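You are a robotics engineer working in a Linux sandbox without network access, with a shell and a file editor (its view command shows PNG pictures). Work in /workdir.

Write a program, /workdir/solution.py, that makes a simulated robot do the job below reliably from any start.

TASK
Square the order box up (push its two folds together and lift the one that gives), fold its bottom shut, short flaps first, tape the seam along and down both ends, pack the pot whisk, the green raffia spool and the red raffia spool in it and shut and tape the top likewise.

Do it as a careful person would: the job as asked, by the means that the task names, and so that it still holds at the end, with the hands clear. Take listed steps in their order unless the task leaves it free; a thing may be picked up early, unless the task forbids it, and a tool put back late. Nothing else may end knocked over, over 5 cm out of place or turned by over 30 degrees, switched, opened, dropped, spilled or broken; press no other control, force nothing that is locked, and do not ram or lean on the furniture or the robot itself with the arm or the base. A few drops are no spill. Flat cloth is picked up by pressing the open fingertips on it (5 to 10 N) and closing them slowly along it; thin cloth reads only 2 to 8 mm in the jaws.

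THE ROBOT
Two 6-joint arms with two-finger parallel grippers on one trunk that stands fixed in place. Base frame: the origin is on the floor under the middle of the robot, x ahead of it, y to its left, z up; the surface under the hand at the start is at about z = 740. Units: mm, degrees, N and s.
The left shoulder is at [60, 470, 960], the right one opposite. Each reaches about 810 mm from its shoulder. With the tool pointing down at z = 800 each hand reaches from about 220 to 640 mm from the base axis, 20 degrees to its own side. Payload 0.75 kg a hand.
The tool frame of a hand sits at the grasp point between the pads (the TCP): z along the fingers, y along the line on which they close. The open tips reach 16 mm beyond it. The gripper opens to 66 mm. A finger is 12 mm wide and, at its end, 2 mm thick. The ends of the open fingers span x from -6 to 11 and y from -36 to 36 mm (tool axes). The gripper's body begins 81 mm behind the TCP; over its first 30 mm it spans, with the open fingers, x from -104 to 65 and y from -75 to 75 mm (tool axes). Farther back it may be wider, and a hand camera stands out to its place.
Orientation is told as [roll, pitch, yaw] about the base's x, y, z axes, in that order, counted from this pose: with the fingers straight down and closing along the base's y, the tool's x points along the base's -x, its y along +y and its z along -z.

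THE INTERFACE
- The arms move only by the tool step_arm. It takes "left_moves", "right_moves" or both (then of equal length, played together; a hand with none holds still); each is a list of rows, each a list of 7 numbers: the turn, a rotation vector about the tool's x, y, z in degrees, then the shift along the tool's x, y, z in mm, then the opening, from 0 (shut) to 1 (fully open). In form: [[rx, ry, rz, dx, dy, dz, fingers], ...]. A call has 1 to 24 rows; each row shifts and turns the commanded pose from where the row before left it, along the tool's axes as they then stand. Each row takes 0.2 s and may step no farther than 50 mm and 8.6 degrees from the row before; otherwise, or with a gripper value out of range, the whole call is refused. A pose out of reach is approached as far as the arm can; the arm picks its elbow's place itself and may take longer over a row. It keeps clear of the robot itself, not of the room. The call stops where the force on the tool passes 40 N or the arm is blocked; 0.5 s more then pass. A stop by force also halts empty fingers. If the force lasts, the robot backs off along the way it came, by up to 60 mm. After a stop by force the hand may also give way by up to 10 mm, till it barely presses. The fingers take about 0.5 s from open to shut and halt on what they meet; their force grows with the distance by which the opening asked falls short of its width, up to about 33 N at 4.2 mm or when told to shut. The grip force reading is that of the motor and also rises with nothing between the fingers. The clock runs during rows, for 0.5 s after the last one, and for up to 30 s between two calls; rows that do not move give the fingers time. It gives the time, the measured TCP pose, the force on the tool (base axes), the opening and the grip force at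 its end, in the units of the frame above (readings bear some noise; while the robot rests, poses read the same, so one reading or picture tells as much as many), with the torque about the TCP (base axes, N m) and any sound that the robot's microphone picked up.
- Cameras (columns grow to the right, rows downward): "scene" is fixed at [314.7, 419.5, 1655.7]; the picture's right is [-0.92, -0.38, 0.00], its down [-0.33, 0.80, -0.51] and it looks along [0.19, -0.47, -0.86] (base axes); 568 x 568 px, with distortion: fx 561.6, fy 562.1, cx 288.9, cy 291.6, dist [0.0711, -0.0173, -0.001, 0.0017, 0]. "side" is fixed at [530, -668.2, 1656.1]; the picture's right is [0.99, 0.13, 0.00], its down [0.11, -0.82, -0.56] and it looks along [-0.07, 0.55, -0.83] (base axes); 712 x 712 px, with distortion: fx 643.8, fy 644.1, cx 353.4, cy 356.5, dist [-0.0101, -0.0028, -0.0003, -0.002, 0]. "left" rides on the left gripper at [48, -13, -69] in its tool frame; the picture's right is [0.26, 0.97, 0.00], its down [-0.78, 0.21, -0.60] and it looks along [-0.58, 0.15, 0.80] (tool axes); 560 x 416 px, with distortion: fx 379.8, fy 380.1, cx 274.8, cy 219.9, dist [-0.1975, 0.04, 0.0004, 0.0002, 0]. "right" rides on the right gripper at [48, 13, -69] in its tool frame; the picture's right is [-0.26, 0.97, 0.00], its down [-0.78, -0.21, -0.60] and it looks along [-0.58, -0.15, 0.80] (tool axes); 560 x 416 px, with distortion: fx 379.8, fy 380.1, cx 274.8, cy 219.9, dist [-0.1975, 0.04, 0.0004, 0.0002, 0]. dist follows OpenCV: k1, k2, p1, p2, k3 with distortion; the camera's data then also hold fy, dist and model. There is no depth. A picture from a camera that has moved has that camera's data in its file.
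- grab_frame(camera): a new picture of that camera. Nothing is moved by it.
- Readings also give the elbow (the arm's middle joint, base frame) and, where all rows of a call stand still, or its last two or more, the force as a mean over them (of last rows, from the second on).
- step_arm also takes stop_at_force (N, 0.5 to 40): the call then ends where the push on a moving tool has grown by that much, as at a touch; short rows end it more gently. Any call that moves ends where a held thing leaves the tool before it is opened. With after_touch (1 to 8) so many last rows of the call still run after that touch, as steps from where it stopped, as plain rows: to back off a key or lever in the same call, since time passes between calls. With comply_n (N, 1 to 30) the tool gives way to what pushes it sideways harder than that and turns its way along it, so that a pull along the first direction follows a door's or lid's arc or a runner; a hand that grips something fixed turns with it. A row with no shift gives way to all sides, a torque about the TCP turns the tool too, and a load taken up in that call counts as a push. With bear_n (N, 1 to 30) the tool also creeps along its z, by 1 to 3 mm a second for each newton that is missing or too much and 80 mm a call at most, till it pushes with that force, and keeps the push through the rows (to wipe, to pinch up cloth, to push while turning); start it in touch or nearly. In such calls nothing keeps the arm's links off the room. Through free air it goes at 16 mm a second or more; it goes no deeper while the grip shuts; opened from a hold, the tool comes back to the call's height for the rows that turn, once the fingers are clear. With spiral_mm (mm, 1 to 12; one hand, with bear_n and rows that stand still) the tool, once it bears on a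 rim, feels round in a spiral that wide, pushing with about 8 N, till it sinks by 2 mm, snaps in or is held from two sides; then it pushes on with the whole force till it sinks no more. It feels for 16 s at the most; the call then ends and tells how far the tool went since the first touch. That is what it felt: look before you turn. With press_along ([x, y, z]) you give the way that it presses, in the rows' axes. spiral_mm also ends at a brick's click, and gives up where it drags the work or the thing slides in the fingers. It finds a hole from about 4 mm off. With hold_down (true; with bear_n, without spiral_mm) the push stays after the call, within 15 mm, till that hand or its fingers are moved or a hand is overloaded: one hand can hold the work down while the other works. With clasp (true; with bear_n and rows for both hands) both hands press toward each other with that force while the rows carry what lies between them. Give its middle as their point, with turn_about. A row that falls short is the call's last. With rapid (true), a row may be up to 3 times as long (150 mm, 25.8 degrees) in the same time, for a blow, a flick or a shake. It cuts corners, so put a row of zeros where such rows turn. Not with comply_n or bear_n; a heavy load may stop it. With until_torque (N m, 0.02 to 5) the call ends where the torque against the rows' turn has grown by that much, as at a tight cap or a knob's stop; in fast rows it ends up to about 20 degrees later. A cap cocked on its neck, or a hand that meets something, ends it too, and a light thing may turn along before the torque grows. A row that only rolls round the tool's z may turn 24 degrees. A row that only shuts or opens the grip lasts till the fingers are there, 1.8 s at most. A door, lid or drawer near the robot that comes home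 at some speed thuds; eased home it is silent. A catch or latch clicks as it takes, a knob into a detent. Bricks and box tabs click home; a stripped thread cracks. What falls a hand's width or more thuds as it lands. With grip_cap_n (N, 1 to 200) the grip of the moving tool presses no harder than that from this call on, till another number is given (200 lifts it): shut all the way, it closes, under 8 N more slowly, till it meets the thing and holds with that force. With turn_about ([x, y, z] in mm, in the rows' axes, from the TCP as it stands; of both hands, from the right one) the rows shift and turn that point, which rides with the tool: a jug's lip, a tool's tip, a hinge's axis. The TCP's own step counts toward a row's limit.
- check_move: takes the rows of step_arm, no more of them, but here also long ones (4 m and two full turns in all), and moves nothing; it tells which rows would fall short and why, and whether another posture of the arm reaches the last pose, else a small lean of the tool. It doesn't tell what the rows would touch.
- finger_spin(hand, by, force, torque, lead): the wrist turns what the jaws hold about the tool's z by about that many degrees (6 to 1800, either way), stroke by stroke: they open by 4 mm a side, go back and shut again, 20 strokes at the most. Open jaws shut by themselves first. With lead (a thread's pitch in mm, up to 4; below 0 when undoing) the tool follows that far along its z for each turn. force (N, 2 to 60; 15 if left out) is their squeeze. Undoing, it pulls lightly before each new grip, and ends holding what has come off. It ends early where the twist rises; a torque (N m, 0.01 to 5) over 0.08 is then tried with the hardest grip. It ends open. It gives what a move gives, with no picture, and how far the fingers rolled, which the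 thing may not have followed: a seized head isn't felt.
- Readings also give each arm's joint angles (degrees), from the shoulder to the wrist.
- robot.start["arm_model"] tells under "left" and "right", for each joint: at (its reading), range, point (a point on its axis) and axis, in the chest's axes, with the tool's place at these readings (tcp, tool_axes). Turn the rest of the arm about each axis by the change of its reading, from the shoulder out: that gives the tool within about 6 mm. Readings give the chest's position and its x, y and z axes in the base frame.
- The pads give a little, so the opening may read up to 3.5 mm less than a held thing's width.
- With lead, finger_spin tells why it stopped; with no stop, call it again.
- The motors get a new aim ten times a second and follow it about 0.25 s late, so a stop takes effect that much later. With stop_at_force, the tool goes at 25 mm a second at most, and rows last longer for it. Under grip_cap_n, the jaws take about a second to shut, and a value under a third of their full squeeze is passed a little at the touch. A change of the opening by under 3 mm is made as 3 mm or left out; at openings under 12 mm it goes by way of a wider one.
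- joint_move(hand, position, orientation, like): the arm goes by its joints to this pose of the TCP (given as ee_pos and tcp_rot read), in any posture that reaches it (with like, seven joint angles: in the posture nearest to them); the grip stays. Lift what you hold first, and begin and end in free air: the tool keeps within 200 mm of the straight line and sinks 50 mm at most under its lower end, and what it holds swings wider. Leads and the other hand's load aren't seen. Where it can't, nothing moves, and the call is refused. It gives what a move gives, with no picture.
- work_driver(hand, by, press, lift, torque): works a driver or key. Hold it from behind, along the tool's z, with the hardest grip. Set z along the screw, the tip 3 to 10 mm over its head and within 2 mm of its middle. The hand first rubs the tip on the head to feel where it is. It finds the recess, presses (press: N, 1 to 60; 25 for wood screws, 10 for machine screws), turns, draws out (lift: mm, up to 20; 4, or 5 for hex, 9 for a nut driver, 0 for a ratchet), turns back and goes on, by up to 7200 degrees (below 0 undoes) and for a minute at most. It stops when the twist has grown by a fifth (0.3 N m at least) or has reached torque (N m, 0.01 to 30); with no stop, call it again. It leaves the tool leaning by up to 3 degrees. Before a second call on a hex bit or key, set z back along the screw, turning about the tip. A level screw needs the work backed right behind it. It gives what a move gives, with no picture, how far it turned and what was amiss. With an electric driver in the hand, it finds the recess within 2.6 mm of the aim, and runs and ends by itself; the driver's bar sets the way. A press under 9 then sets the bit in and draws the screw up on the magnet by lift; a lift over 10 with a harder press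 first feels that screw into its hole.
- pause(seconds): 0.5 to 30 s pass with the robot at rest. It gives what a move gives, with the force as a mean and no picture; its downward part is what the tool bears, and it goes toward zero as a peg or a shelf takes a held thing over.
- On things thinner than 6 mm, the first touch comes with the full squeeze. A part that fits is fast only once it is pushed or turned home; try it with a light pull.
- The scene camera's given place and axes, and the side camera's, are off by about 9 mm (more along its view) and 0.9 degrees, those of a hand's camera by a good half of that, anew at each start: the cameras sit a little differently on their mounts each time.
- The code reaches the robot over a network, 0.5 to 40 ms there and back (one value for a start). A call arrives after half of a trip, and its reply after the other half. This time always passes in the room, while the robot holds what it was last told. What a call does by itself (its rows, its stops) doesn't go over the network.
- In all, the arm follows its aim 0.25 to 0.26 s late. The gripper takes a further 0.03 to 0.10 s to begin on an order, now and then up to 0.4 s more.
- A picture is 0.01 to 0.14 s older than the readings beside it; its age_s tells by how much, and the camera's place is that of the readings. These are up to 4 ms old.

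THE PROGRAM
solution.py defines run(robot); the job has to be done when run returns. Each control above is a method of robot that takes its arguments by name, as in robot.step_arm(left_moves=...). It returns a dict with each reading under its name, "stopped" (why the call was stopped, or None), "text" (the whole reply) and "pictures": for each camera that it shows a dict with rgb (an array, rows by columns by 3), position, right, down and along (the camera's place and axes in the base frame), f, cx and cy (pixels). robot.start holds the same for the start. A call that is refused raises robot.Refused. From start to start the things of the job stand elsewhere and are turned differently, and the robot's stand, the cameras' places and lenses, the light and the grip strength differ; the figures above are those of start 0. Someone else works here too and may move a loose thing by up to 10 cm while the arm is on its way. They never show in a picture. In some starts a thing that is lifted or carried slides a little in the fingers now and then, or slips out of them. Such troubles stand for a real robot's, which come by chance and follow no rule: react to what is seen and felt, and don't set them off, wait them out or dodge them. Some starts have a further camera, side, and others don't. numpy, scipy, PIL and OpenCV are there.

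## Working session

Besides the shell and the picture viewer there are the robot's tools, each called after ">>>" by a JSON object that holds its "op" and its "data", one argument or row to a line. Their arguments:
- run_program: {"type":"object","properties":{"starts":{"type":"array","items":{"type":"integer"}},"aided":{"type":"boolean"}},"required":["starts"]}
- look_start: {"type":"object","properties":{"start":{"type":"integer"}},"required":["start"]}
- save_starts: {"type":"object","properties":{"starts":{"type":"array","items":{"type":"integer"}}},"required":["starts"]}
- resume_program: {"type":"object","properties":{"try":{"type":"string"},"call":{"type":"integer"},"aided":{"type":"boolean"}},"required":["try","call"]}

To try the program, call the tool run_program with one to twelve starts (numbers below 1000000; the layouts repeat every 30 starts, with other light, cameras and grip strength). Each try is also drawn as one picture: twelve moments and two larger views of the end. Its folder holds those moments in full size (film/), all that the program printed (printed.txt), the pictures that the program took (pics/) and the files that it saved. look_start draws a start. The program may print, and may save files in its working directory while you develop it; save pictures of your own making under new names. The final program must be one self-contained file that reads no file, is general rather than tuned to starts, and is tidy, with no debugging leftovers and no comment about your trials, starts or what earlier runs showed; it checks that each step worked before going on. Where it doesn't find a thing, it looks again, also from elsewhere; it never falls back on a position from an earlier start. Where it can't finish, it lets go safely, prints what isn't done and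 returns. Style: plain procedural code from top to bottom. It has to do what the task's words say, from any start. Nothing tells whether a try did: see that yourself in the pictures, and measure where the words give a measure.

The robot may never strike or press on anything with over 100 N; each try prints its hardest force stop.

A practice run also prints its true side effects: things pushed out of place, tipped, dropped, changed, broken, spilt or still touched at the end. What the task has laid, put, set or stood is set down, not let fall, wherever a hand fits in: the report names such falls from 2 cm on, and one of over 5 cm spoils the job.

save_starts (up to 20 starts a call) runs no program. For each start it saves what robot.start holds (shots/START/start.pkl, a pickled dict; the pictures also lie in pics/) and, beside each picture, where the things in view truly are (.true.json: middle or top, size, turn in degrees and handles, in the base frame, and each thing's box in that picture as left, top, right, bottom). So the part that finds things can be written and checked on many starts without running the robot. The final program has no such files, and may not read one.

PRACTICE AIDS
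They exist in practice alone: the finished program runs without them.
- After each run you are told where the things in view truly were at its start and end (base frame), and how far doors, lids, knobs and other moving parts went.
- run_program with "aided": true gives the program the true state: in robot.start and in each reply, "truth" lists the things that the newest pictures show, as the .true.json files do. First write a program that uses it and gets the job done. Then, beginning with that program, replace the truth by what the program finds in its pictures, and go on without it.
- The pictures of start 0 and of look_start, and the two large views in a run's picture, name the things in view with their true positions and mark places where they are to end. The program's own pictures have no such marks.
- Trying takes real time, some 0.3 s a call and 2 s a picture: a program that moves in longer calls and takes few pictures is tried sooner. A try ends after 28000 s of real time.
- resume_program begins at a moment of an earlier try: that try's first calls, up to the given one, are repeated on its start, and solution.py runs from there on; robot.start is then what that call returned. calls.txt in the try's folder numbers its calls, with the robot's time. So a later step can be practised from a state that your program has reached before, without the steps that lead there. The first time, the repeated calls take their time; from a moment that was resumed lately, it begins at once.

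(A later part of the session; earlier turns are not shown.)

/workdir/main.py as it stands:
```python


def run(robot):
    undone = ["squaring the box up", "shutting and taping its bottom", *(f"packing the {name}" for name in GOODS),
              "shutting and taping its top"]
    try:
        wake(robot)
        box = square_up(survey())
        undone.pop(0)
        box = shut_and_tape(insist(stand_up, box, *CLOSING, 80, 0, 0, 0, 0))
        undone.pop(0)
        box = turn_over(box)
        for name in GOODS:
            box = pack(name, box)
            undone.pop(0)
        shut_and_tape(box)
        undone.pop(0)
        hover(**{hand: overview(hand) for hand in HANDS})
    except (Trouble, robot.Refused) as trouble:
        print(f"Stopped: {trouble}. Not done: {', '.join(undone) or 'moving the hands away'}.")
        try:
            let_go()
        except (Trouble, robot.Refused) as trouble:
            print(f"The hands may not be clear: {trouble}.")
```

```bash
cd /workdir; wc -l core.py see.py steps.py main.py dev.py e1.py; cat core.py
```

```text
  336 core.py
  355 see.py
  647 steps.py
   24 main.py
  144 dev.py
    1 e1.py
 1507 total
"""Squares up the order box, shuts and tapes its bottom, packs it, and shuts and tapes its top.

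Units are mm, degrees and N. Places are in the robot's base frame.
"""
import re

import cv2
import numpy as np
from scipy import ndimage
from scipy.optimize import least_squares
from scipy.spatial.transform import Rotation

HANDS = ("left", "right")
X, Y, Z = np.eye(3)
ZERO = np.zeros(3)
TABLE, ALOFT = 740.0, 1065.0

# The arms: six joints each, from the shoulder to the wrist.
SHOULDER = {"left": np.array([60.0, 470, 960]), "right": np.array([60.0, -470, 960])}
MIRROR = {"left": -1, "right": 1}
LOWEST = np.array([-173, -102, 4, -173, -103, -173])
HIGHEST = np.array([173, 69, 176, 173, 124, 173])
STIFFNESS = np.array([1.2, 5.5, 5.0, 1.2, 1.7, 1.2])  # N m per degree
FASTEST = np.array([9, 7, 7, 14, 12, 14])  # degrees a row
WRIST, REACH = 199.7, 588
TIP = np.array([4, 0, 15.5])
DOWN = np.diag([-1.0, 1, -1])

arm = {}    # per hand: the pose last commanded and what it was meant to achieve
state = {}  # the robot, its latest reply and what is known of the things
# How far each camera is shifted and turned on its mount, and how far each joint lies from its reading.
errors = {"left": np.zeros(12), "right": np.zeros(12), "scene": np.zeros(6)}


class Trouble(Exception):
    """A step could not be done."""


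# ---------------------------------------------------------------- geometry

def vec(*parts):
    return np.array(parts, float)


def unit(v):
    return np.asarray(v, float) / np.linalg.norm(v)


def sin(degrees):
    return np.sin(np.radians(degrees))


def cos(degrees):
    return np.cos(np.radians(degrees))


def wrap(degrees, period=360):
    return (degrees + period / 2) % period - period / 2


def heading(degrees):
    return vec(cos(degrees), sin(degrees), 0)


def bearing(v):
    return np.degrees(np.arctan2(v[1], v[0]))


def spin(v):
    """The rotation matrix of a rotation vector."""
    return cv2.Rodrigues(np.radians(v))[0]


def rotvec(R):
    return Rotation.from_matrix(R).as_rotvec(degrees=True)


def axes(z, x):
    """Axes with this z, and with x as near to the given one as can be."""
    z = unit(z)
    x = unit(x - z * (x @ z))
    return np.column_stack([x, np.cross(z, x), z])


def leaning(toward, degrees, x=None):
    """A tool that points down with its wrist leaning that way; its camera is on the side x."""
    return axes(-Z * cos(degrees) - toward * sin(degrees), toward if x is None else x)


def forward(hand, q):
    """The tool's place and axes at these joint angles."""
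    side = MIRROR[hand]
    R = spin(Z * side * q[0]) @ spin(Y * q[1])
    p = SHOULDER[hand] + R @ vec(60, 0, 300)
    R = R @ spin(Y * q[2])
    p = p + R[:, 2] * 300
    R = R @ spin(Z * side * q[3]) @ spin(Y * q[4]) @ spin(Z * side * q[5])
    return p + R[:, 2] * WRIST, R


def stretch(hand, p, R):
    """The distance from the shoulder to the wrist; the arm is straight at 606."""
    return np.linalg.norm(p - R[:, 2] * WRIST - SHOULDER[hand])


def eased(hand, point, R, at):
    """The pose with the tool's point `at` at `point`, leaning toward the shoulder if the reach needs that."""
    wrist, shoulder = -R @ (at + Z * WRIST), SHOULDER[hand] - point
    near, far = np.linalg.norm(wrist), np.linalg.norm(shoulder)
    if far > near + REACH:
        raise Trouble(f"{np.round(point)} is out of the {hand} hand's reach")
    if np.linalg.norm(wrist - shoulder) > REACH:
        angle = np.arccos(wrist @ shoulder / (near * far)) - np.arccos((near ** 2 + far ** 2 - REACH ** 2) / (2 * near * far))
        R = spin(unit(np.cross(wrist, shoulder)) * np.degrees(angle)) @ R
    return point - R @ at, R


def inverse(hand, p, R, near=None):
    """The joint angles for a pose, in the posture nearest to the given one or else with the wrist bent down."""
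    w = p - R[:, 2] * WRIST - SHOULDER[hand]
    far, upper, side = np.linalg.norm(w), np.hypot(60, 300), MIRROR[hand]
    far = min(far, 604)
    slope = np.degrees(np.arctan2(np.hypot(w[0], w[1]), w[2]))
    lift = slope - np.degrees(np.arccos((upper ** 2 + far ** 2 - 9e4) / (2 * upper * far))) - 11.31
    fore = slope + np.degrees(np.arccos((9e4 + far ** 2 - upper ** 2) / (600 * far)))
    M = (spin(Z * bearing(w)) @ spin(Y * fore)).T @ R
    roll, twist = bearing(M[:, 2]), bearing((-M[2, 0], M[2, 1]))
    bend = np.degrees(np.arccos(np.clip(M[2, 2], -1, 1)))
    both = [vec(side * bearing(w), lift, fore - lift, side * wrap(roll + flip), bend * cos(flip),
                side * wrap(twist + flip)) for flip in (0, 180)]
    if near is None:
        return both[int(abs(both[0][3]) > 140)]
    return min(both, key=lambda q: np.abs(q - near)[3:].sum())


def jacobian(hand, q):
    p, R = forward(hand, q)
    moved = [forward(hand, q + step) for step in np.eye(6) * 0.01]
    return np.array([np.r_[(p2 - p) / 1000, np.radians(rotvec(R2 @ R.T))] for p2, R2 in moved]).T / np.radians(0.01)


# ---------------------------------------------------------------- moving soft arms

def call(control, **arguments):
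    reply = getattr(state["robot"], control)(**arguments)
    if "time_s" in reply:
        state["reply"] = reply
    state["heard"] += [line[6:].strip() for line in reply["text"].splitlines() if line.startswith("heard:")]
    return reply


def reading(hand):
    """The tool's place and axes, and the joint angles, as the motors tell them."""
    reply = state["reply"]
    p, R = vec(*reply[hand + "_ee_pos"]), Rotation.from_euler("xyz", reply[hand + "_tcp_rot"], True).as_matrix() @ DOWN
    return p, R, inverse(hand, p, R, np.delete(reply[hand + "_joint angles"], 2))


def joints(hand):
    return reading(hand)[2] + errors[hand][6:]


def pose(hand):
    return forward(hand, joints(hand))


def fingertip(hand, at=TIP):
    p, R = pose(hand)
    return p + R @ at


def gap(hand):
    return state["reply"][hand + "_grip_width"]


def aim(point, R, push=ZERO, at=TIP, grip=None, loads=()):
    """A waypoint: the tool's point `at` is at `point` and pushes with `push`, while it also bears `loads`."""
    wrench = sum(np.r_[force, np.cross(R @ where / 1000, force)] for force, where in ((push, at), *loads))
    return {"point": point, "R": R, "at": at, "wrench": wrench, "grip": grip}


def aimed(hand, shift=ZERO, grip=None):
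    """A waypoint, without any push, where the hand is now meant to be or that far from there."""
    p, R = forward(hand, arm[hand]["q"])
    return aim(p + R @ TIP + shift, R, grip=grip)


def above(way, height=ALOFT):
    """The waypoint without its push, and raised to that height."""
    return {**way, "point": vec(*way["point"][:2], max(height, way["point"][2])), "wrench": np.zeros(6)}


def forget(hand):
    """Takes the measured pose for the commanded one, as the robot does after a stop."""
    arm[hand].update(sent=reading(hand)[:2], q=joints(hand), wrench=np.zeros(6), slip=np.zeros(6))


def command(hand, q, wrench, slip):
    """The pose to ask for, so that the joints reach q against their friction and a load."""
    p, R = forward(hand, q)
    out = np.hypot(*(p - R[:, 2] * WRIST - SHOULDER[hand])[:2]) / 1000
    lead = vec(0.08, 0.3 + 0.62 * out, 0.43, 0.18, 0.23, 0.16) * slip + vec(0, 0.35 - 1.3 * out, 0, 0, 0, 0)
    return forward(hand, q - errors[hand][6:] + lead + arm[hand]["trim"] + jacobian(hand, q).T @ wrench / STIFFNESS)


def leg(hand, start, ahead, count):
    """That many rows from one state of an arm straight to the first of the waypoints ahead."""
    goal = ahead[0]
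    (p, R), at = forward(hand, start["q"]), goal["at"]
    p_end, R_end = eased(hand, goal["point"], goal["R"], at)
    swing, turn = inverse(hand, p_end, R_end) - start["q"], rotvec(R.T @ R_end)
    rows = [start]
    for part in np.arange(1, count + 1) / count:
        last, rough = rows[-1], start["q"] + swing * part
        turned = forward(hand, rough)[1] if np.abs(swing[3:]).max() > 80 else R @ spin(turn * part)
        q = inverse(hand, *eased(hand, (p + R @ at) * (1 - part) + goal["point"] * part, turned, at), rough)
        q = np.clip(q, LOWEST + errors[hand][6:], HIGHEST + errors[hand][6:])
        wrench = start["wrench"] + (goal["wrench"] - start["wrench"]) * part
        slip = np.clip(last["slip"] + (q - last["q"]) * 4, -1, 1)
        grip = last["grip"] if goal["grip"] is None else goal["grip"]
        rows.append({"q": q, "wrench": wrench, "slip": slip, "grip": grip, "ahead": ahead,
                     "sent": command(hand, q, wrench, slip)})
    return rows[1:]


def steps(start, rows):
    """The rows as step_arm takes them."""
    out = []
    for before, row in zip([start] + rows, rows):
        (p, R), (p2, R2) = before["sent"], row["sent"]
        out.append([float(value) for value in (*rotvec(R.T @ R2), *(R.T @ (p2 - p)), row["grip"])])
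    return out


def play(plan, **options):
    """Sends planned rows. Returns the row in which the robot stopped, if it did."""
    for first in range(0, len(next(iter(plan.values()))), 24):
        part = {hand: rows[first:first + 24] for hand, rows in plan.items()}
        reply = call("step_arm", **{hand + "_moves": steps(arm[hand], rows) for hand, rows in part.items()}, **options)
        stop = re.search(r"stopped in row (\d+)", reply["text"])
        done = min(max(int(stop[1]), 1), 24) if stop else 24
        for hand, rows in part.items():
            arm[hand].update(rows[:done][-1])
        if reply["stopped"]:
            for hand in HANDS:
                forget(hand)
            if "left the tool" in reply["text"]:
                raise Trouble("a held thing has slipped out of the fingers")
            return {hand: rows[:done][-1] for hand, rows in part.items()}
    return None


def route(ways, step, turn):
    """The rows that take the hands through their waypoints together."""
    plan = {hand: [arm[hand]] for hand in ways}
    for index in range(max(map(len, ways.values()))):
        count = 2
        for _ in range(8):
            legs = {hand: leg(hand, plan[hand][-1], way[min(index, len(way) - 1):], count) for hand, way in ways.items()}
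            rows = np.array([steps(plan[hand][-1], legs[hand]) for hand in ways])
            turns, shifts = np.linalg.norm(rows[..., :3], axis=2), np.linalg.norm(rows[..., 3:6], axis=2)
            bends = np.abs(np.diff([[row["q"] for row in plan[hand][-1:] + legs[hand]] for hand in ways], axis=1))
            excess = max(turns.max() / 8.4, shifts.max() / 48, turns[:, -1].max() / turn, shifts[:, -1].max() / step,
                         (bends.max(axis=(0, 1)) / FASTEST).max())
            if excess <= 1:
                break
            count = min(int(count * excess) + 1, 120)
        else:
            raise Trouble("no smooth way for the arm")
        for hand in ways:
            plan[hand] += legs[hand]
    return {hand: rows[1:] for hand, rows in plan.items()}


def move(step=30, turn=7, **ways):
    """Takes one hand or both through their waypoints, `step` mm and `turn` degrees a row at most.

    A stop relaxes both arms, so both then go on to their waypoints, more slowly."""
    ways = {hand: way if isinstance(way, list) else [way] for hand, way in ways.items()}
    for pace in (1, 0.5, 0.3):
        stopped = play(route(ways, step * pace, turn * pace))
        if not stopped:
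            return
        ways = {hand: stopped.get(hand, arm[hand])["ahead"] for hand in HANDS}
    raise Trouble("an arm is blocked")


def both(pairs, **options):
    move(left=[pair[0] for pair in pairs], right=[pair[1] for pair in pairs], **options)


def rise(*hands):
    """Lifts the hands straight up, clear of everything."""
    move(**{hand: above(aimed(hand)) for hand in hands})


def hover(height=ALOFT, **ways):
    """Takes hands up and over to above their waypoints."""
    move(**{hand: [above(aimed(hand), height), above(way, height)] for hand, way in ways.items()})


def fingers(grip_cap_n=None, **openings):
    """Sets the opening of one hand or both, in mm, and waits for the fingers."""
    play({hand: [{**arm[hand], "grip": min(width / 66, 1.0)}] for hand, width in openings.items()},
         **({"grip_cap_n": grip_cap_n} if grip_cap_n else {}))


def settle(*hands):
    """In free air, trims the command till the hands are read where they are meant to be."""
    for _ in range(3):
        plan = {}
        for hand in hands:
            own = arm[hand]
            miss = own["q"] - joints(hand)
            if np.linalg.norm(forward(hand, own["q"])[0] - pose(hand)[0]) > 2 and np.abs(miss).max() < 4:
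                own["trim"] = np.clip(own["trim"] + np.clip(miss, -1.2, 1.2), -2.5, 2.5)
                slip = np.clip(own["slip"] + miss * 4, -1, 1)
                plan[hand] = [{"slip": slip, "grip": own["grip"], "sent": command(hand, own["q"], own["wrench"], slip)}]
        if not plan:
            return
        play(plan)


def wake(robot):
    """Gives each arm a known command, a little above where it stands."""
    state.update(robot=robot, reply=robot.start, heard=[], table={}, places={}, home=None, taped=False, turned=False)
    for hand in HANDS:
        p, R, _ = reading(hand)
        p = p + Z * 25
        call("joint_move", hand=hand, position=p.tolist(), like=state["reply"][hand + "_joint angles"],
             orientation=Rotation.from_matrix(R @ DOWN).as_euler("xyz", True).tolist())
        arm[hand] = {"grip": 1.0, "trim": np.zeros(6)}
        forget(hand)
        arm[hand].update(sent=(p, R), ahead=[aimed(hand)])
```

```bash
cd /workdir; cat steps.py | head -420
```

```text
# ---------------------------------------------------------------- taking and setting down loose things

def footprint(name, place):
    """Points along the middle of a good, which is about 25 mm wide on each side of them."""
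    length = 100 if name == "pot whisk" else 0
    return place[:2] + np.outer(np.linspace(-length, length, 9), heading(place[-1])[:2])


def room(name, points):
    """How far these points are from the middles of the other goods on the table."""
    others = [footprint(other, state["places"][other]) for other in GOODS if other != name and other in state["places"]]
    return min([np.linalg.norm(points[:, None] - other, axis=2).min() for other in others], default=1e3)


def grasp(name, place, high=0):
    """A waypoint for the open hand on a thing at this place, or that far above."""
    point, back = vec(*place[:2], TABLE + high), bearing(SHOULDER["left"][:2] - place[:2])
    if name == "tape gun":
        return raised_handle(place, 0, high)
    if len(place) == 3:
        return aim(point + Z * 17, leaning(Y, 9, heading(back + wrap(place[2] - back, 180))))

    def crowding(twist):
        return abs(twist) / 10 - min(room(name, place + np.outer((-45, 45), heading(back + twist + 90)[:2])), 50)
    return aim(point + Z * 34, leaning(heading(back + min(range(-90, 91, 15), key=crowding)), 10))


def reach_for(name):
    """Puts the open fingers round a thing. Looks again on the way, as it may have been moved."""
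    hand, places = handler(name), state["places"]
    for _ in range(4):
        if name not in places and seek(name):
            break
        way = grasp(name, places[name], 125)
        peer = {**way, "point": way["point"] + way["R"][:, 0] * (50 if len(places[name]) == 2 else 110 if name in GOODS else 150), "grip": 1}
        hover(**{hand: peer})
        for stage in range(2):
            move(**{hand: grasp(name, places[name], 55) if stage else peer})
            score, place = best([look(hand)], THINGS[name][0], [places[name]], (4, 4, 2) if stage else (12, 12, 6))
            if score < 0.4:
                del places[name]
                break
            if not stage:
                places[name] = place
        else:
            settle(hand)
            move(**{hand: grasp(name, places[name])}, step=14)
            return
    raise Trouble(f"the {name} is not to be found")


def holding(hand):
    return arm[hand]["grip"] == 0 and gap(hand) > 12


def pick(name, grip_cap_n=200):
    """Grips a thing. Returns the place where it lies."""
    hand = handler(name)
    reach_for(name)
    place = state["places"].pop(name)
    fingers(grip_cap_n, **{hand: 0})
    if not holding(hand):
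        raise Trouble(f"the fingers have missed the {name}")
    arm[hand]["picked"] = aimed(hand)
    return place


def let_go():
    """Sets down what the hands hold, and lifts them clear."""
    for hand in HANDS:
        if 1 < gap(hand) <= 12:
            fingers(**{hand: 66})
    move(**{hand: above(aimed(hand), 1200 if hand == "right" and holding(hand) else ALOFT) for hand in HANDS})
    if holding("right"):
        return_gun()
    if holding("left"):
        hover(left=arm["left"]["picked"])
        move(left=arm["left"]["picked"], step=12)
        fingers(left=66)
    rise(*HANDS)


def tried(action, *arguments):
    """Does an action, or lets go if that goes wrong. Tells which."""
    try:
        action(*arguments)
        return True
    except Trouble as trouble:
        print(f"{action.__name__}: {trouble}")
        let_go()
        return False


def carry(name, goal):
    """Moves a good to another place on the table, no higher than it has to."""
    start, held = pick(name), aimed("left")
    swing = wrap(goal[2] - start[2], 180) if name == "pot whisk" else 0
    path = [footprint(name, np.r_[start[:2] + (goal[:2] - start[:2]) * part, start[-1] + swing * part])
            for part in np.linspace(0, 1, 12)]
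    lift = Z * (16 if room(name, np.vstack(path)) > 62 else 72)
    end = aim(vec(*goal[:2], held["point"][2] + 2), spin(Z * swing) @ held["R"])
    move(left=[aimed("left", lift), {**end, "point": end["point"] + lift}], step=20)
    settle("left")
    move(left=end, step=10)
    fingers(left=66)
    move(left=aimed("left", Z * 70), step=15)


def clear_goods(limit):
    """Sets the goods aside beyond this y: the whisk in one row, and the spools in its way in the next."""
    places = state["places"]
    for _ in range(10):
        missing = seek(*GOODS)
        if missing:
            raise Trouble(f"the {missing[0]} is not to be found")
        inside = {name: limit + 25 - footprint(name, places[name])[:, 1].min() for name in GOODS}
        spools = [name for name in GOODS[1:] if inside[name] > (-72 if inside["pot whisk"] > 0 else min(limit - 165, 0))]
        if spools:
            name = min(spools, key=inside.get)
            spots = [vec(x, limit + y) for x in range(335, 590, 10) for y in (118, 138)]
            spot = min(spots, key=lambda spot: np.linalg.norm(spot - places[name][:2]) / 20 - min(room(name, spot[None]), 90))
            tried(carry, name, spot)
        elif inside["pot whisk"] > 0:
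            tried(carry, "pot whisk", vec(455, limit + 38, 0))
        else:
            return
    raise Trouble("the goods can't be set aside")


# ---------------------------------------------------------------- squaring the box up

FLAT = 7  # a box with a smaller corner angle counts as flat


def slide(box, goal):
    """Slides the flat box under the fingertips; under the right hand's alone while the left can't reach it."""
    near = np.linalg.norm(box[:2] - heading(box[2])[:2] * 185 - SHOULDER["left"][:2]) < 625
    spots = {"left": -185, "right": 110} if near else {"right": 0}

    def press(place, high, force):
        points = {hand: vec(*place[:2], TABLE + 10 + high) + heading(place[2]) * along for hand, along in spots.items()}
        return {hand: aim(point, leaning(heading(bearing(SHOULDER[hand] - point)), 4), -Z * force, grip=0)
                for hand, point in points.items()}
    goal = goal if near else np.r_[goal[:2], box[2]]
    hover(**press(box, 0, 0))
    move(**press(box, 25, 0))
    move(**press(box, 0, 7), step=8)
    move(**press(goal, 0, 7), step=12)
    move(**press(goal, 60, 0))


def make_room(box):
    """Brings the flat box where both hands reach its folds, with the goods and the tape gun out of their way."""
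    if seek("tape gun"):
        raise Trouble("the tape gun is not to be found")
    gun = np.vstack([points for _, points in lying_gun(*state["places"]["tape gun"])])
    goal = vec(425, max(box[1], -180), -93, 0)
    while True:
        along, across, _ = ((gun - vec(*goal[:2], 0)) @ spin(Z * goal[2])).T
        if along[abs(across) < 70].min(initial=1e3) > 290 and along[abs(across) < 160].min(initial=1e3) > 250:
            break
        goal[1] += 5
    clear_goods(max(goal[1] + 290, 135))
    for attempt in range(4):
        box = find_box(box)
        if np.all(np.abs(box - goal)[:3] < (13, 15, 3.5)) or attempt == 3:
            return box
        tried(slide, box[:3], goal[:3])
        box = goal


def push_folds(box, height, force):
    """Pushes the folds together on their hinge lines and, if the right one gives, lifts it well past square."""
    u, v, flat = heading(box[2]), heading(box[2] + 90), box[3] < FLAT
    left, right = (vec(*box[:2], TABLE) + side * u * (153 + 75 * cos(box[3])) - v * 10 for side in (-1, 1))
    brace, lifter, edge = leaning(-u, 17, -u), leaning(u, 15, -v), TIP - Y * 33
    right[2] += 0 if flat else 150 * sin(box[3])
    hover(left=aim(left, brace, grip=0), right=aim(right, lifter, at=edge, grip=1))
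    move(left=aim(left + Z * 15, brace), right=aim(right + Z * 15, lifter, at=edge))
    settle(*HANDS)
    move(left=aim(left - Z * 4, brace, -Z * 2), right=aim(right - Z * 4, lifter, -Z * 5 * flat, at=edge), step=6)
    left[2], level = fingertip("left")[2], fingertip("right", edge)[2] + height
    for _ in range(10 * flat):
        miss = level - fingertip("right", edge)[2]
        if abs(miss) < 0.6:
            break
        right[2] += miss * 0.5
        move(right=aim(right, lifter, at=edge), step=6)
    radius = (right - SHOULDER["right"]) * (X + Y)
    swing = spin(Z * np.degrees(30 / (np.cross(radius, Z) @ u)))  # the first joint alone turns, so the height stays
    right += swing @ radius - radius
    pushes = (0, 5, 13) if flat else (0, 2, 4)
    move(left=[aim(left, brace, u * push * 0.8 - Z * (2 + push / 3)) for push in pushes],
         right=[aim(right, swing @ lifter, -u * push, at=edge) for push in pushes], step=7)
    left, right = fingertip("left"), fingertip("right", edge)
    span, hinge = np.linalg.norm(right - left), right - (u * 150 + Z * 5 if flat else (u * cos(box[3]) + Z * sin(box[3])) * 150)

    def folds(angle, inward, down, climb=0, out=0):
        wall = u * cos(angle) + Z * sin(angle)
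        return (aim(left + wall * climb, leaning(-u, 17 + climb / 3, -u), u * inward * 0.8 - Z * (0 if climb else 6)),
                aim(hinge + wall * 150 + Z * out, lifter, -u * inward - Z * down, at=edge))
    if flat:
        if span < 405:
            return
        both([folds(8, 13, -1), folds(8, force, 0), folds(10, force, 0)], step=5)
        call("pause", seconds=1)
        both([folds(20, force - 3, 2), folds(34, 13, 2)], step=7)
        shortened = span - np.linalg.norm(fingertip("right", edge) - fingertip("left"))
        if shortened < 9:
            both([folds(4, 10, 0), folds(2, 0, 0)], step=10)
            move(left=aimed("left", Z * 10 - u * 12), right=aimed("right", u * 12))
        if not 9 <= shortened < 45:
            return
    stages = ((34, 12, 2), (42, 11, 2, 28), (52, 10, 3, 48), (66, 8, 4, 54), (80, 6, 7, 54), (93, 4, 10, 54))
    both([folds(*stage) for stage in stages if stage[0] > box[3]], step=8)
    move(left=[aimed("left", Z * 5 - u * 20), aimed("left", Z * 170 - u * 70)])
    move(right=[folds(*stage)[1] for stage in ((103, 2, 10), (115, 1, 8), (130, 0, 7), (137, 0, 7))], step=8)
    call("pause", seconds=6)
    move(right=[folds(angle, 0, 0, out=out)[1] for angle, out in ((125, 8), (105, 14), (90, 25), (90, 70))], step=12)


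def square_up(box):
    """The fold gives only to a push near its hinge line, so each new try is at another height."""
    for height, force in ((8.5, 18), (7.2, 22), (9.8, 22), (8.2, 24), (6, 24), (9, 24), (11, 24)):
        box = make_room(box) if box[3] < FLAT else box
        tried(push_folds, box, height, force)
        fold = box[:2] - heading(box[2])[:2] * (75 * cos(box[3]) - 15)
        box = find_box(*[(*(fold + heading(box[2])[:2] * 75 * cos(corner)), box[2], corner) for corner in (90, 65, 40, 18, 2)])
        if box[3] > 82:
            return box
    raise Trouble("the folds do not give")


# ---------------------------------------------------------------- standing the box and shutting its upper end

CLOSING, TIPPING, PACKING = vec(385, -150, -48.5), vec(400, -140, -88), vec(350, -65, -88)  # the box's x, y and yaw
SLACK = vec(18, 18, 7, 5.5, 22, 22, 22, 22)


def insist(action, box, *wanted):
    """Does an action on the box till it is seen to have changed as wanted."""
    wanted, alike = vec(*wanted), len(wanted) == len(box)
    changed = np.flatnonzero(wanted != box) if alike else np.arange(0)
    halfway = [np.where(np.arange(8) == flap, box, wanted) for flap in changed if flap > 3]
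    for _ in range(4):
        done = tried(action, box) or not alike
        box = find_box(wanted, box, *halfway)
        if done and len(box) == len(wanted) and np.all(abs(box - wanted)[changed] < SLACK[changed]):
            return box
    raise Trouble(f"{action.__name__} has not worked")


def opening(box):
    """The middle between the upper hinges of the standing box, and the ways along and across it."""
    return vec(*box[:2], TABLE + (125.5 if state["turned"] else 197)), heading(box[2]), heading(box[2] + 90)


def stand_up(box):
    """Takes the lying box by its upper near flap and stands it on its far end."""
    goal = PACKING if state["turned"] else CLOSING

    def hold(crease, u, lean, grip=None):
        return aim(crease + spin(u * lean) @ Z * 32, spin(u * lean) @ leaning(u, 0), Z * 1.5 * (grip is None), grip=grip)
    u, v = heading(box[2]), heading(box[2] + 90)
    middle, u_end, v_end = opening(goal)
    crease = vec(*box[:2], TABLE + 5 + 150 * sin(box[3])) - v * 61 + u * 75 * cos(box[3])
    top, end = vec(375, goal[1] - 25, middle[2] + 75), middle + v_end * 77
    start = hold(crease - Z * 14 - v * 70, u, 65, grip=1)
    hover(left=overview("left"), right=start)
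    move(right=start)
    settle("right")
    move(right=[hold(crease - Z * 14, u, 65, grip=1), hold(crease, u, 65, grip=1)], step=12)
    fingers(right=0)
    if gap("right") < 1:
        raise Trouble("the fingers have missed the flap")
    move(right=[hold(crease + (top - crease) * vec(0.3, 0.3, 0.6), u, 45), hold(top, unit(u + u_end), 22),
                hold(top, u_end, 3), hold(end + Z * 22, u_end, 3)], step=20)
    move(right=hold(end + Z * 2, u_end, 3), step=10)
    fingers(right=66)


def seat(box):
    """Pinches both short flaps of the standing box, trues its corners and sets it where it is to be shut."""
    def pinch(place, corner, high, grip=None):
        middle, u, _ = opening(place)
        across = heading(place[2] + corner)
        out = np.cross(across, Z)
        return [aim(middle + side * u * 139 + (Z * cos(14) + side * out * sin(14)) * 24 + Z * high,
                    leaning(side * out, 14, -across), grip=grip) for side in (-1, 1)]
    start = pinch(box, box[3], 0, 1)
    hover(left=start[0], right=start[1])
    both([pinch(box, box[3], 75)])
    settle(*HANDS)
    both([start], step=15)
    fingers(left=0, right=0)
    both([pinch(box, box[3], 4), pinch(CLOSING, 90 if state["turned"] else 100, 4), pinch(CLOSING, 91, 0)], step=10, turn=4)
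    fingers(left=66, right=66)


def fold_shorts(box):
    """Folds both short flaps in at once, so far beyond level that they spring back no higher."""
    middle, u, v = opening(box)

    def tips(inward, high, lean, push=ZERO[:2]):
        return [aim(middle + side * u * (137 - inward) + v * 10 + Z * (high - 4), spin(-u * 6) @ leaning(side * u, lean, -v),
                    -side * u * push[0] - Z * push[1], grip=0) for side in (-1, 1)]

    def arc(angle, radius, push, lean):
        way = vec(cos(angle), sin(angle))
        return tips(radius * way[1] - 3 * way[0], radius * way[0] + 3 * way[1], lean, push * way)
    start = tips(-40, 56, 20)
    hover(left=start[0], right=start[1])
    both([start], step=20)
    settle(*HANDS)
    both([arc(*stage) for stage in ((0, 56, 2, 18), (25, 56, 5, 16), (50, 56, 4, 16), (75, 54, 4, 16), (100, 50, 4, 14),
                                    (125, 46, 5, 10), (145, 43, 6, 5), (160, 42, 9, 0))], step=10)
    call("pause", seconds=5)
    both([tips(40, -20, 10), tips(40, 30, 15), tips(0, 100, 25)], step=15)


def fold_longs(box):
    """Folds the near long flap in, then the far one. The left hand's open fingers stay on them, one on each.

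    The left hand first backs the far flap near its hinge; then the right hand's lower finger backs the near wall.
    The left arm is soft this way, so its push is set by how far it lags or leads."""
    middle, u, v = opening(box)
    tools = leaning(heading(box[2] + 150), 33), leaning(unit(u * 0.4 - v), 46, -u)

    def tips(far, near, inward=0):
        return [aim(middle - u * (48 + 4 * side) + side * v * across + Z * high, R, -side * v * inward - Z * down, TIP + Y * 33, 1)
                for side, R, (across, high, down) in zip((1, -1), tools, (far, near))]
    near, far = np.minimum(box[6:], (0, 20))
    start = tips((100 - 72 * sin(far), min(32, 40 + far / 4), 0), (103 - 72 * sin(near), 44 * cos(near), 0))
    hover(left=start[0], right=start[1])
    both([start], step=20)
    settle(*HANDS)
    back, hold, push = (80, 32, 0), (30, 3, 14), 4.5
    for far, near, share in ((back, (80, 45, 0), 1), (back, (68, 45, 1), 1), (back, (52, 42, 3), 1), (back, (35, 32, 6), 0.9),
                             (back, (30, 16, 10), 0.6), ((90, 46, 0), hold, 0), ((72, 46, 1), hold, 1), ((56, 42, 4), hold, 0.9),
                             ((40, 30, 8), hold, 0.6), ((30, 14, 12), hold, 0.2), ((29, 4, 18), hold, 0)):
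        ways = tips(far, near, push * share)
        both([ways], step=8)
        miss = fingertip("left", ways[0]["at"]) - ways[0]["point"]
        push = np.clip(push + 0.13 * share * (miss @ v), 2, 14)
    away = tips(far, (85, 60, 0))[1]
    move(right=[away, above(away)])
    if np.linalg.norm(miss * (0.5, 0.5, 1)) > 12:
        raise Trouble("the left hand does not rest on level flaps")


# ---------------------------------------------------------------- taping

ROLLER, PINCH, GUN_MIDDLE = vec(142, -52, 0), vec(-57, -17, 0), vec(20, -8, 0)  # in the gun's axes
GRASP, SWING = vec(0, 0, -8), 50


def slant(place):
    """How far the hand leans back along the handle of a gun that lies far off."""
    return np.clip((np.linalg.norm(place[:2] - SHOULDER["right"][:2]) - 430) * 0.17, 0, 30)


def raised_handle(place, dip, high=0):
    """A waypoint for the hand on the gun's handle, with the gun tipped that far about its nose."""
    a = heading(place[2])
    nose = vec(*place[:2], TABLE + high) + spin(Z * place[2]) @ vec(153, PINCH[1], 0)
    point = nose + spin(np.cross(Z, a) * dip) @ (a * (PINCH[0] - 153) + Z * 29)
    skew = wrap(180 + bearing(nose + a * (PINCH[0] - 153) - SHOULDER["right"]) - place[2])
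    R = spin(Z * (skew - np.clip(skew, -166, 166))) @ leaning(-a, slant(place), a)
    return aim(point, R, Z * 2.5 * (dip > 0), GRASP)


def gun_at(point, u, pitch, push=ZERO):
    """A waypoint for the right hand with the gun's roller at this point and the gun upright along u."""
    swing, length = state["hold"]
    R = spin(Y * -swing) @ np.diag([1.0, -1, -1])
    roller, weight = (GRASP + R @ (part - PINCH + X * length) for part in (ROLLER, GUN_MIDDLE))
    upright = spin(Z * bearing(u)) @ spin(Y * (pitch - 2 * cos(pitch))) @ spin(X * 90)
    return aim(point, upright @ R.T, push, roller, loads=[(Z * 4.5, weight)])


def gun_way(place):
    """Waypoints for the gun from just above its place to the side of the box, the hand turning round on the way."""
    lifted = {**raised_handle(place, SWING - slant(place), 40), "wrench": aim(ZERO, DOWN, Z * 4.5, GRASP)["wrench"]}
    clear = {**lifted, "point": vec(420, -500, 1020)}
    return [lifted, clear, {**clear, "R": DOWN}]


def take_gun():
    """Takes the tape gun by its handle. In a light grip it swings nose down, along the fingers."""
    place = pick("tape gun", grip_cap_n=17)
    state.update(hold=vec(0, 5), home=place if state["home"] is None else state["home"])
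    move(right=[raised_handle(place, (SWING + 5 - slant(place)) * part) for part in (0.2, 0.45, 0.7, 1)], step=15)
    fingers(right=0, grip_cap_n=200)
    state["hold"][0] = SWING
    move(right=gun_way(place))


def return_gun():
    """Sets the gun's nose down where it lay, and lowers its handle in a light grip."""
    place = state["home"]
    dip = state["hold"][0] - slant(place)
    move(right=gun_way(place)[::-1])
    move(right=raised_handle(place, dip - 4), step=10)
    fingers(right=0, grip_cap_n=17)
    move(right=[raised_handle(place, dip * part) for part in (0.7, 0.4, 0.15, 0)], step=12)
    fingers(right=66, grip_cap_n=200)
    move(right=raised_handle(place, 0, 80), step=15)


def put_gun_back():
    """Returns the tape gun and sees that it lies as it did, wherever it has got to."""
    for _ in range(4):
        if holding("right"):
            tried(return_gun)
        if state["home"] is None or seek("tape gun"):
            break
        off = state["places"]["tape gun"] - state["home"]
        if np.linalg.norm(off[:2]) < 24 and abs(wrap(off[2])) < 19:
```

```bash
cd /workdir; sed -n '420,700p' steps.py; cat main.py
```

```text
        if np.linalg.norm(off[:2]) < 24 and abs(wrap(off[2])) < 19:
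            state["home"] = None
        else:
            tried(take_gun)
    if state["home"] is not None:
        raise Trouble("the tape gun is not back in its place")


def sampled(view, picture, origin, down, right):
    """A picture's values at the points origin + down[row] + right[column]."""
    eye, R = standpoint(view)
    seen = (origin + down[:, None] + right - eye) @ R @ view["lens"].T
    return cv2.remap(np.float32(picture), np.float32(seen[..., :2] / seen[..., 2:]), None, cv2.INTER_LINEAR)


def seam_offset(view, box):
    """How far to the side the seam, a thin dark line, would pass the roller. 0 if tape hides it."""
    middle, u, v = opening(box)
    along = np.arange(-10, 120, 4)
    top = sampled(view, view["light"], middle + Z * 3, np.outer(along, u), np.outer(np.arange(-30, 31), v))
    groove = np.clip(np.minimum(top[:, :-10], top[:, 10:]) - top[:, 5:-5], 0, 0.15)
    lines = [(start, slope) for start in range(-16, 17) for slope in np.linspace(-0.07, 0.07, 15)]
    votes = [groove[range(len(along)), np.int32(25.5 + start + slope * along)].mean() for start, slope in lines]
    return lines[np.argmax(votes)] @ vec(1, 200) if max(votes) > 0.06 else 0


def roller_offset(before, after, box):
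    """How far the roller is beside the seam and above the flaps, as the left hand sees it from along the seam."""
    middle, u, v = opening(box)
    across, high = np.arange(-130, 70), np.arange(-30, 130)
    change = np.clip(np.abs(after["shades"] - before["shades"]).sum(axis=2), 0.2, 0.5)
    nose = np.zeros((48, 80), np.float32)
    nose[12:, 14:66] = 1
    scores = cv2.matchTemplate(sampled(after, change, middle + u * 200, np.outer(high, Z), np.outer(across, v)),
                               nose, cv2.TM_CCOEFF_NORMED)
    _, score, _, (column, row) = cv2.minMaxLoc(scores)
    if score < 0.5:
        raise Trouble("the gun's roller is not to be seen")
    return across[column + 39] - seam_offset(before, box), high[row + 12] + 9


def tape(box):
    """Runs one strip of tape up the right wall, along the seam and down the left wall, and tears it off."""
    middle, u, v = opening(box)

    def roll(along, high, pitch, inward=0, down=0, aside=0):
        return gun_at(middle + u * along + v * aside + Z * (high + 2.5), u, pitch, -u * inward - Z * down)

    def touch(way, normal):
        """Presses the roller on; returns how much sooner than meant it has met the card."""
        move(right=way, step=6)
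        miss = fingertip("right", way["at"]) - way["point"]
        if np.linalg.norm(miss) > 35:
            raise Trouble("the roller does not run as it should")
        return np.clip(miss @ normal, -12, 12)
    empty = look("left")
    move(right=roll(260, 40, 100, aside=-80))
    for _ in range(3):
        move(right=roll(200, 30, 100, aside=-25))
        settle("right")
        aside, high = vec(25, 0) + roller_offset(empty, look("left"), box)
        state["hold"] += vec(aside / 3.5, np.clip(30 - high, -8, 8))
        if abs(aside) < 5:
            break
    move(right=[roll(195, 0, 125), roll(185, -30, 150), roll(172, -52, 152)], step=15)
    settle("right")
    wall = 153 + touch(roll(153, -52, 152, 6), u)
    move(right=[roll(wall, -48, 152, 6.5, -2), roll(wall, 14, 152, 6.5, -2), roll(wall + 6, 30, 150)], step=6)
    move(right=[roll(150, 38, 125), roll(112, 32, 97)], step=12)
    top = 12 + touch(roll(108, 12, 97, 0, 10), Z)
    for along in (70, 20, -40, -95, -140):
        top += touch(roll(along, top, 95, 0, 11, 3), Z) * 0.7
        if along == 20:
            side, spot = leaning(unit(v - u * 0.6), 45), middle - u * 30 + v * 58 + Z * 3
            move(left=[aimed("left", Z * 30), aim(spot + Z * 35, side, grip=0), aim(spot, side), aim(spot, side, -Z * 16)], step=12)
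    move(right=[roll(-152, top + 12, 85, aside=3), roll(-172, 22, 55, aside=5), roll(-172, -16, 18, aside=7)], step=12)
    settle("right")
    wall = -153 - touch(roll(-153, -16, 18, -6, 0, 7), -u)
    move(right=[roll(wall, high, pitch, -6.5, 2, 7) for high, pitch in ((-20, 18), (-40, 20), (-57, 22))], step=6)
    move(right=[roll(-180, -45, 30), roll(-205, -10, 55), roll(-205, 80, 85)], step=10)
    rise("left")
    move(right=[roll(-150, 80, 90, aside=-90), roll(150, 50, 95, aside=-130)])


def tape_shades(view, box, side):
    """How much yellower than the card the strip is, from the middle of the top to low on one end wall."""
    middle, u, v = opening(box)
    path = [u * side * along + Z * 2 for along in range(0, 128, 9)] + [u * side * 141 - Z * depth for depth in range(14, 52, 9)]
    yellow = np.ma.array(view["shades"][..., 1], mask=view["colours"] == DARK).filled(np.nan)
    strip, card = (sampled(view, yellow, middle, np.array(path), np.outer(across, v))
                   for across in (np.r_[-14:15:4], np.r_[-60:-35:6, 36:61:6]))
    return (np.ma.median(np.ma.masked_invalid(strip), axis=1) - np.ma.median(np.ma.masked_invalid(card), axis=1)).filled(np.nan)


def taped(box):
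    """Looks at the box from both ends. True if the strip has no gap."""
    middle, u, v = opening(box)
    ways = {hand: gaze(hand, middle + side * u * 250 - v * 30 + Z * 110, middle + side * u * 125 + Z * 15)
            for hand, side in zip(HANDS, (-1, 1))}
    hover(**ways)
    move(**ways)
    shades = np.array([tape_shades(look(hand), box, side) for hand, side in zip(HANDS, (-1, 1))])
    return not np.any(shades < np.r_[[0.2] * 15, [0.06] * 5])


def shut_and_tape(box):
    box = insist(seat, box, *CLOSING, 90, *box[4:])
    box = insist(fold_shorts, box, *box[:4], 90, 90, *box[6:])
    near = box[6]
    for _ in range(5):
        if tried(fold_longs, np.r_[box[:6], near, box[7]]):
            box = find_box((*box[:6], 90, 90), free=["right"])
            laid = tried(take_gun) and tried(tape, box)
            put_gun_back()
            box = find_box(box)
            if laid and taped(box):
                return box
        box = find_box(*[(*box[:6], flap, flap) for flap in (-35, 10, 50, 90)])
        if np.any(abs(box[:3] - CLOSING) > (70, 70, 20)):
            break
    raise Trouble("the seam can't be taped")


# ---------------------------------------------------------------- turning the box over and packing it

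def clasp(place, across, high, roll, push, out=0, leans=(85, 85), grip=0):
    """Waypoints for both hands' fingertips on the end walls. They hold only when nearly square to the walls."""
    u, v = heading(place[2]), heading(place[2] + 90)
    return [aim(vec(*place[:2], TABLE + high) + v * across + side * u * (141 + out),
                leaning(side * u, lean) @ spin(Z * side * roll), -side * u * push, grip=grip) for side, lean in zip((-1, 1), leans)]


def shove(box):
    """Takes the standing box between the open fingertips and turns it on the table."""
    def between(place, push, out=0, lean=83):
        return clasp(place, 0, 135, 0, push, out + 2, (32, lean), 1)
    start = between(box, 0, 25, 45)
    hover(left=start[0], right=start[1])
    both([start, between(box, 0, 18)], step=20)
    both([between(box, 0), between(box, 9)], step=7)
    both([between(TIPPING, *stage) for stage in ((9,), (0,), (0, 25), (0, 30, 45))], step=12, turn=4)


def tip_over(box):
    """Clasps the end walls and lays the box down with its open end toward the robot.

    The fingertips are level with its centre of weight, so it hangs as it is to lie even if it turns between them."""
    goal = TIPPING + X * 50
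    start = clasp(box, -50, 170, 0, 0, 30, (45, 45))
    hover(left=start[0], right=start[1])
    both([start, clasp(box, -50, 126, 0, 0, 18)], step=20)
    settle(*HANDS)
    both([clasp(box, -50, 126, 0, 0, 2), clasp(box, -50, 126, 0, 12)], step=6)
    both([clasp(box, -40, 175, 15, 12), clasp(box, -10, 205, 45, 12), clasp(goal, -10, 200, 90, 12),
          clasp(goal, -10, 155, 90, 12)], step=12, turn=6)
    both([clasp(goal, -10, 126, 90, 12), clasp(goal, -10, 126, 90, 0), clasp(goal, -10, 130, 90, 0, 25)], step=6)
    both([clasp(goal, -10, 220, 45, 0, 50, (50, 50))])


def spread(box):
    """Folds both long flaps outward at once, so far that they stay out of the hand's way."""
    middle, u, v = opening(box)

    def arc(angle, push, off=3):
        across, high = 73 + 55 * sin(angle) - off * cos(angle), 55 * cos(angle) + off * sin(angle)
        return [aim(middle + side * v * across + Z * high, leaning(side * u, 35),
                    push * (side * v * cos(angle) - Z * sin(angle)), grip=0) for side in (-1, 1)]
    start = arc(0, 0, 25)
    hover(left=start[0], right=start[1])
    both([start], step=15)
    both([arc(angle, push) for angle, push in ((0, 1), (25, 4), (50, 6), (75, 6), (95, 6))], step=8)
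    call("pause", seconds=2)
    both([arc(75, 3), arc(50, 1), arc(20, 0, 15)], step=10)


def way_in(name, box, low):
    """Waypoints down into the box. The whisk goes in with its left end first, beside the middle; the spools stand next to it."""
    middle, u, v = opening(box)
    floor = vec(*middle[:2], 0)
    if name == "pot whisk":
        return [aim(floor + u * along - v * across + Z * high, spin(-u * 5) @ leaning(-u, lean)) for along, across, high, lean in
                ((15, 0, 1015, 20), (15, 0, 955, 20), (-10, 0, 935, 18), (-10, 5, 880, 12), (0, 12, 840, 9), (0, 12, low, 8))]
    along = -50 if name == GOODS[1] else 22
    return [aim(floor + u * along + v * across + Z * high, leaning(-v, 10)) for across, high in
            ((25, 1015), (30, 890), (39, 835), (36, low))]


def put_in(name, box):
    """Takes a good from the table and sets it down in the box."""
    pick(name)
    ways = way_in(name, box, max(aimed("left")["point"][2] + 12, TABLE + 37))
    move(left=[above(aimed("left"), 1015), ways[0]], step=20)
    settle("left")
    move(left=ways[1:], step=10)
    if not holding("left"):
        raise Trouble(f"the {name} has slipped out of the fingers")
    fingers(left=min(gap("left") + 10, 66))
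    move(left=[aimed("left", Z * 60), above(aimed("left"), 1000)], step=15)


def inside(name, box):
    """Looks into the box for the good's colour, where no other good should have it."""
    middle, u, v = opening(box)
    way = gaze("left", middle + Z * 270 - v * 20, middle - Z * 100)
    hover(left=way)
    view = look("left")
    along = np.arange(-135, 136) if name == "pot whisk" else np.arange(-95, 70)
    floor = sampled(view, view["colours"] == THINGS[name][1], middle - Z * 85, np.outer(along, u), np.outer(np.arange(-70, 71), v))
    return floor.sum() > 150


def pack(name, box):
    for _ in range(4):
        box = find_box(box)
        move(right=overview("right"))
        if tried(put_in, name, box) or (seek(name) and inside(name, box)):
            return box
    raise Trouble(f"the {name} can't be packed")


def turn_over(box):
    """Stands the box on its taped bottom, with its long flaps spread."""
    state["taped"] = True
    box = insist(shove, box, *TIPPING, *box[3:])
    box = insist(tip_over, box, *TIPPING + X * 50, 90)
    state["turned"] = True
    box = insist(stand_up, box, *PACKING, 90, 0, 0, 0, 0)
    return insist(spread, box, *box[:6], -48, -48)


def run(robot):
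    undone = ["squaring the box up", "shutting and taping its bottom", *(f"packing the {name}" for name in GOODS),
              "shutting and taping its top"]
    try:
        wake(robot)
        box = square_up(survey())
        undone.pop(0)
        box = shut_and_tape(insist(stand_up, box, *CLOSING, 80, 0, 0, 0, 0))
        undone.pop(0)
        box = turn_over(box)
        for name in GOODS:
            box = pack(name, box)
            undone.pop(0)
        shut_and_tape(box)
        undone.pop(0)
        hover(**{hand: overview(hand) for hand in HANDS})
    except (Trouble, robot.Refused) as trouble:
        print(f"Stopped: {trouble}. Not done: {', '.join(undone) or 'moving the hands away'}.")
        try:
            let_go()
        except (Trouble, robot.Refused) as trouble:
            print(f"The hands may not be clear: {trouble}.")
```

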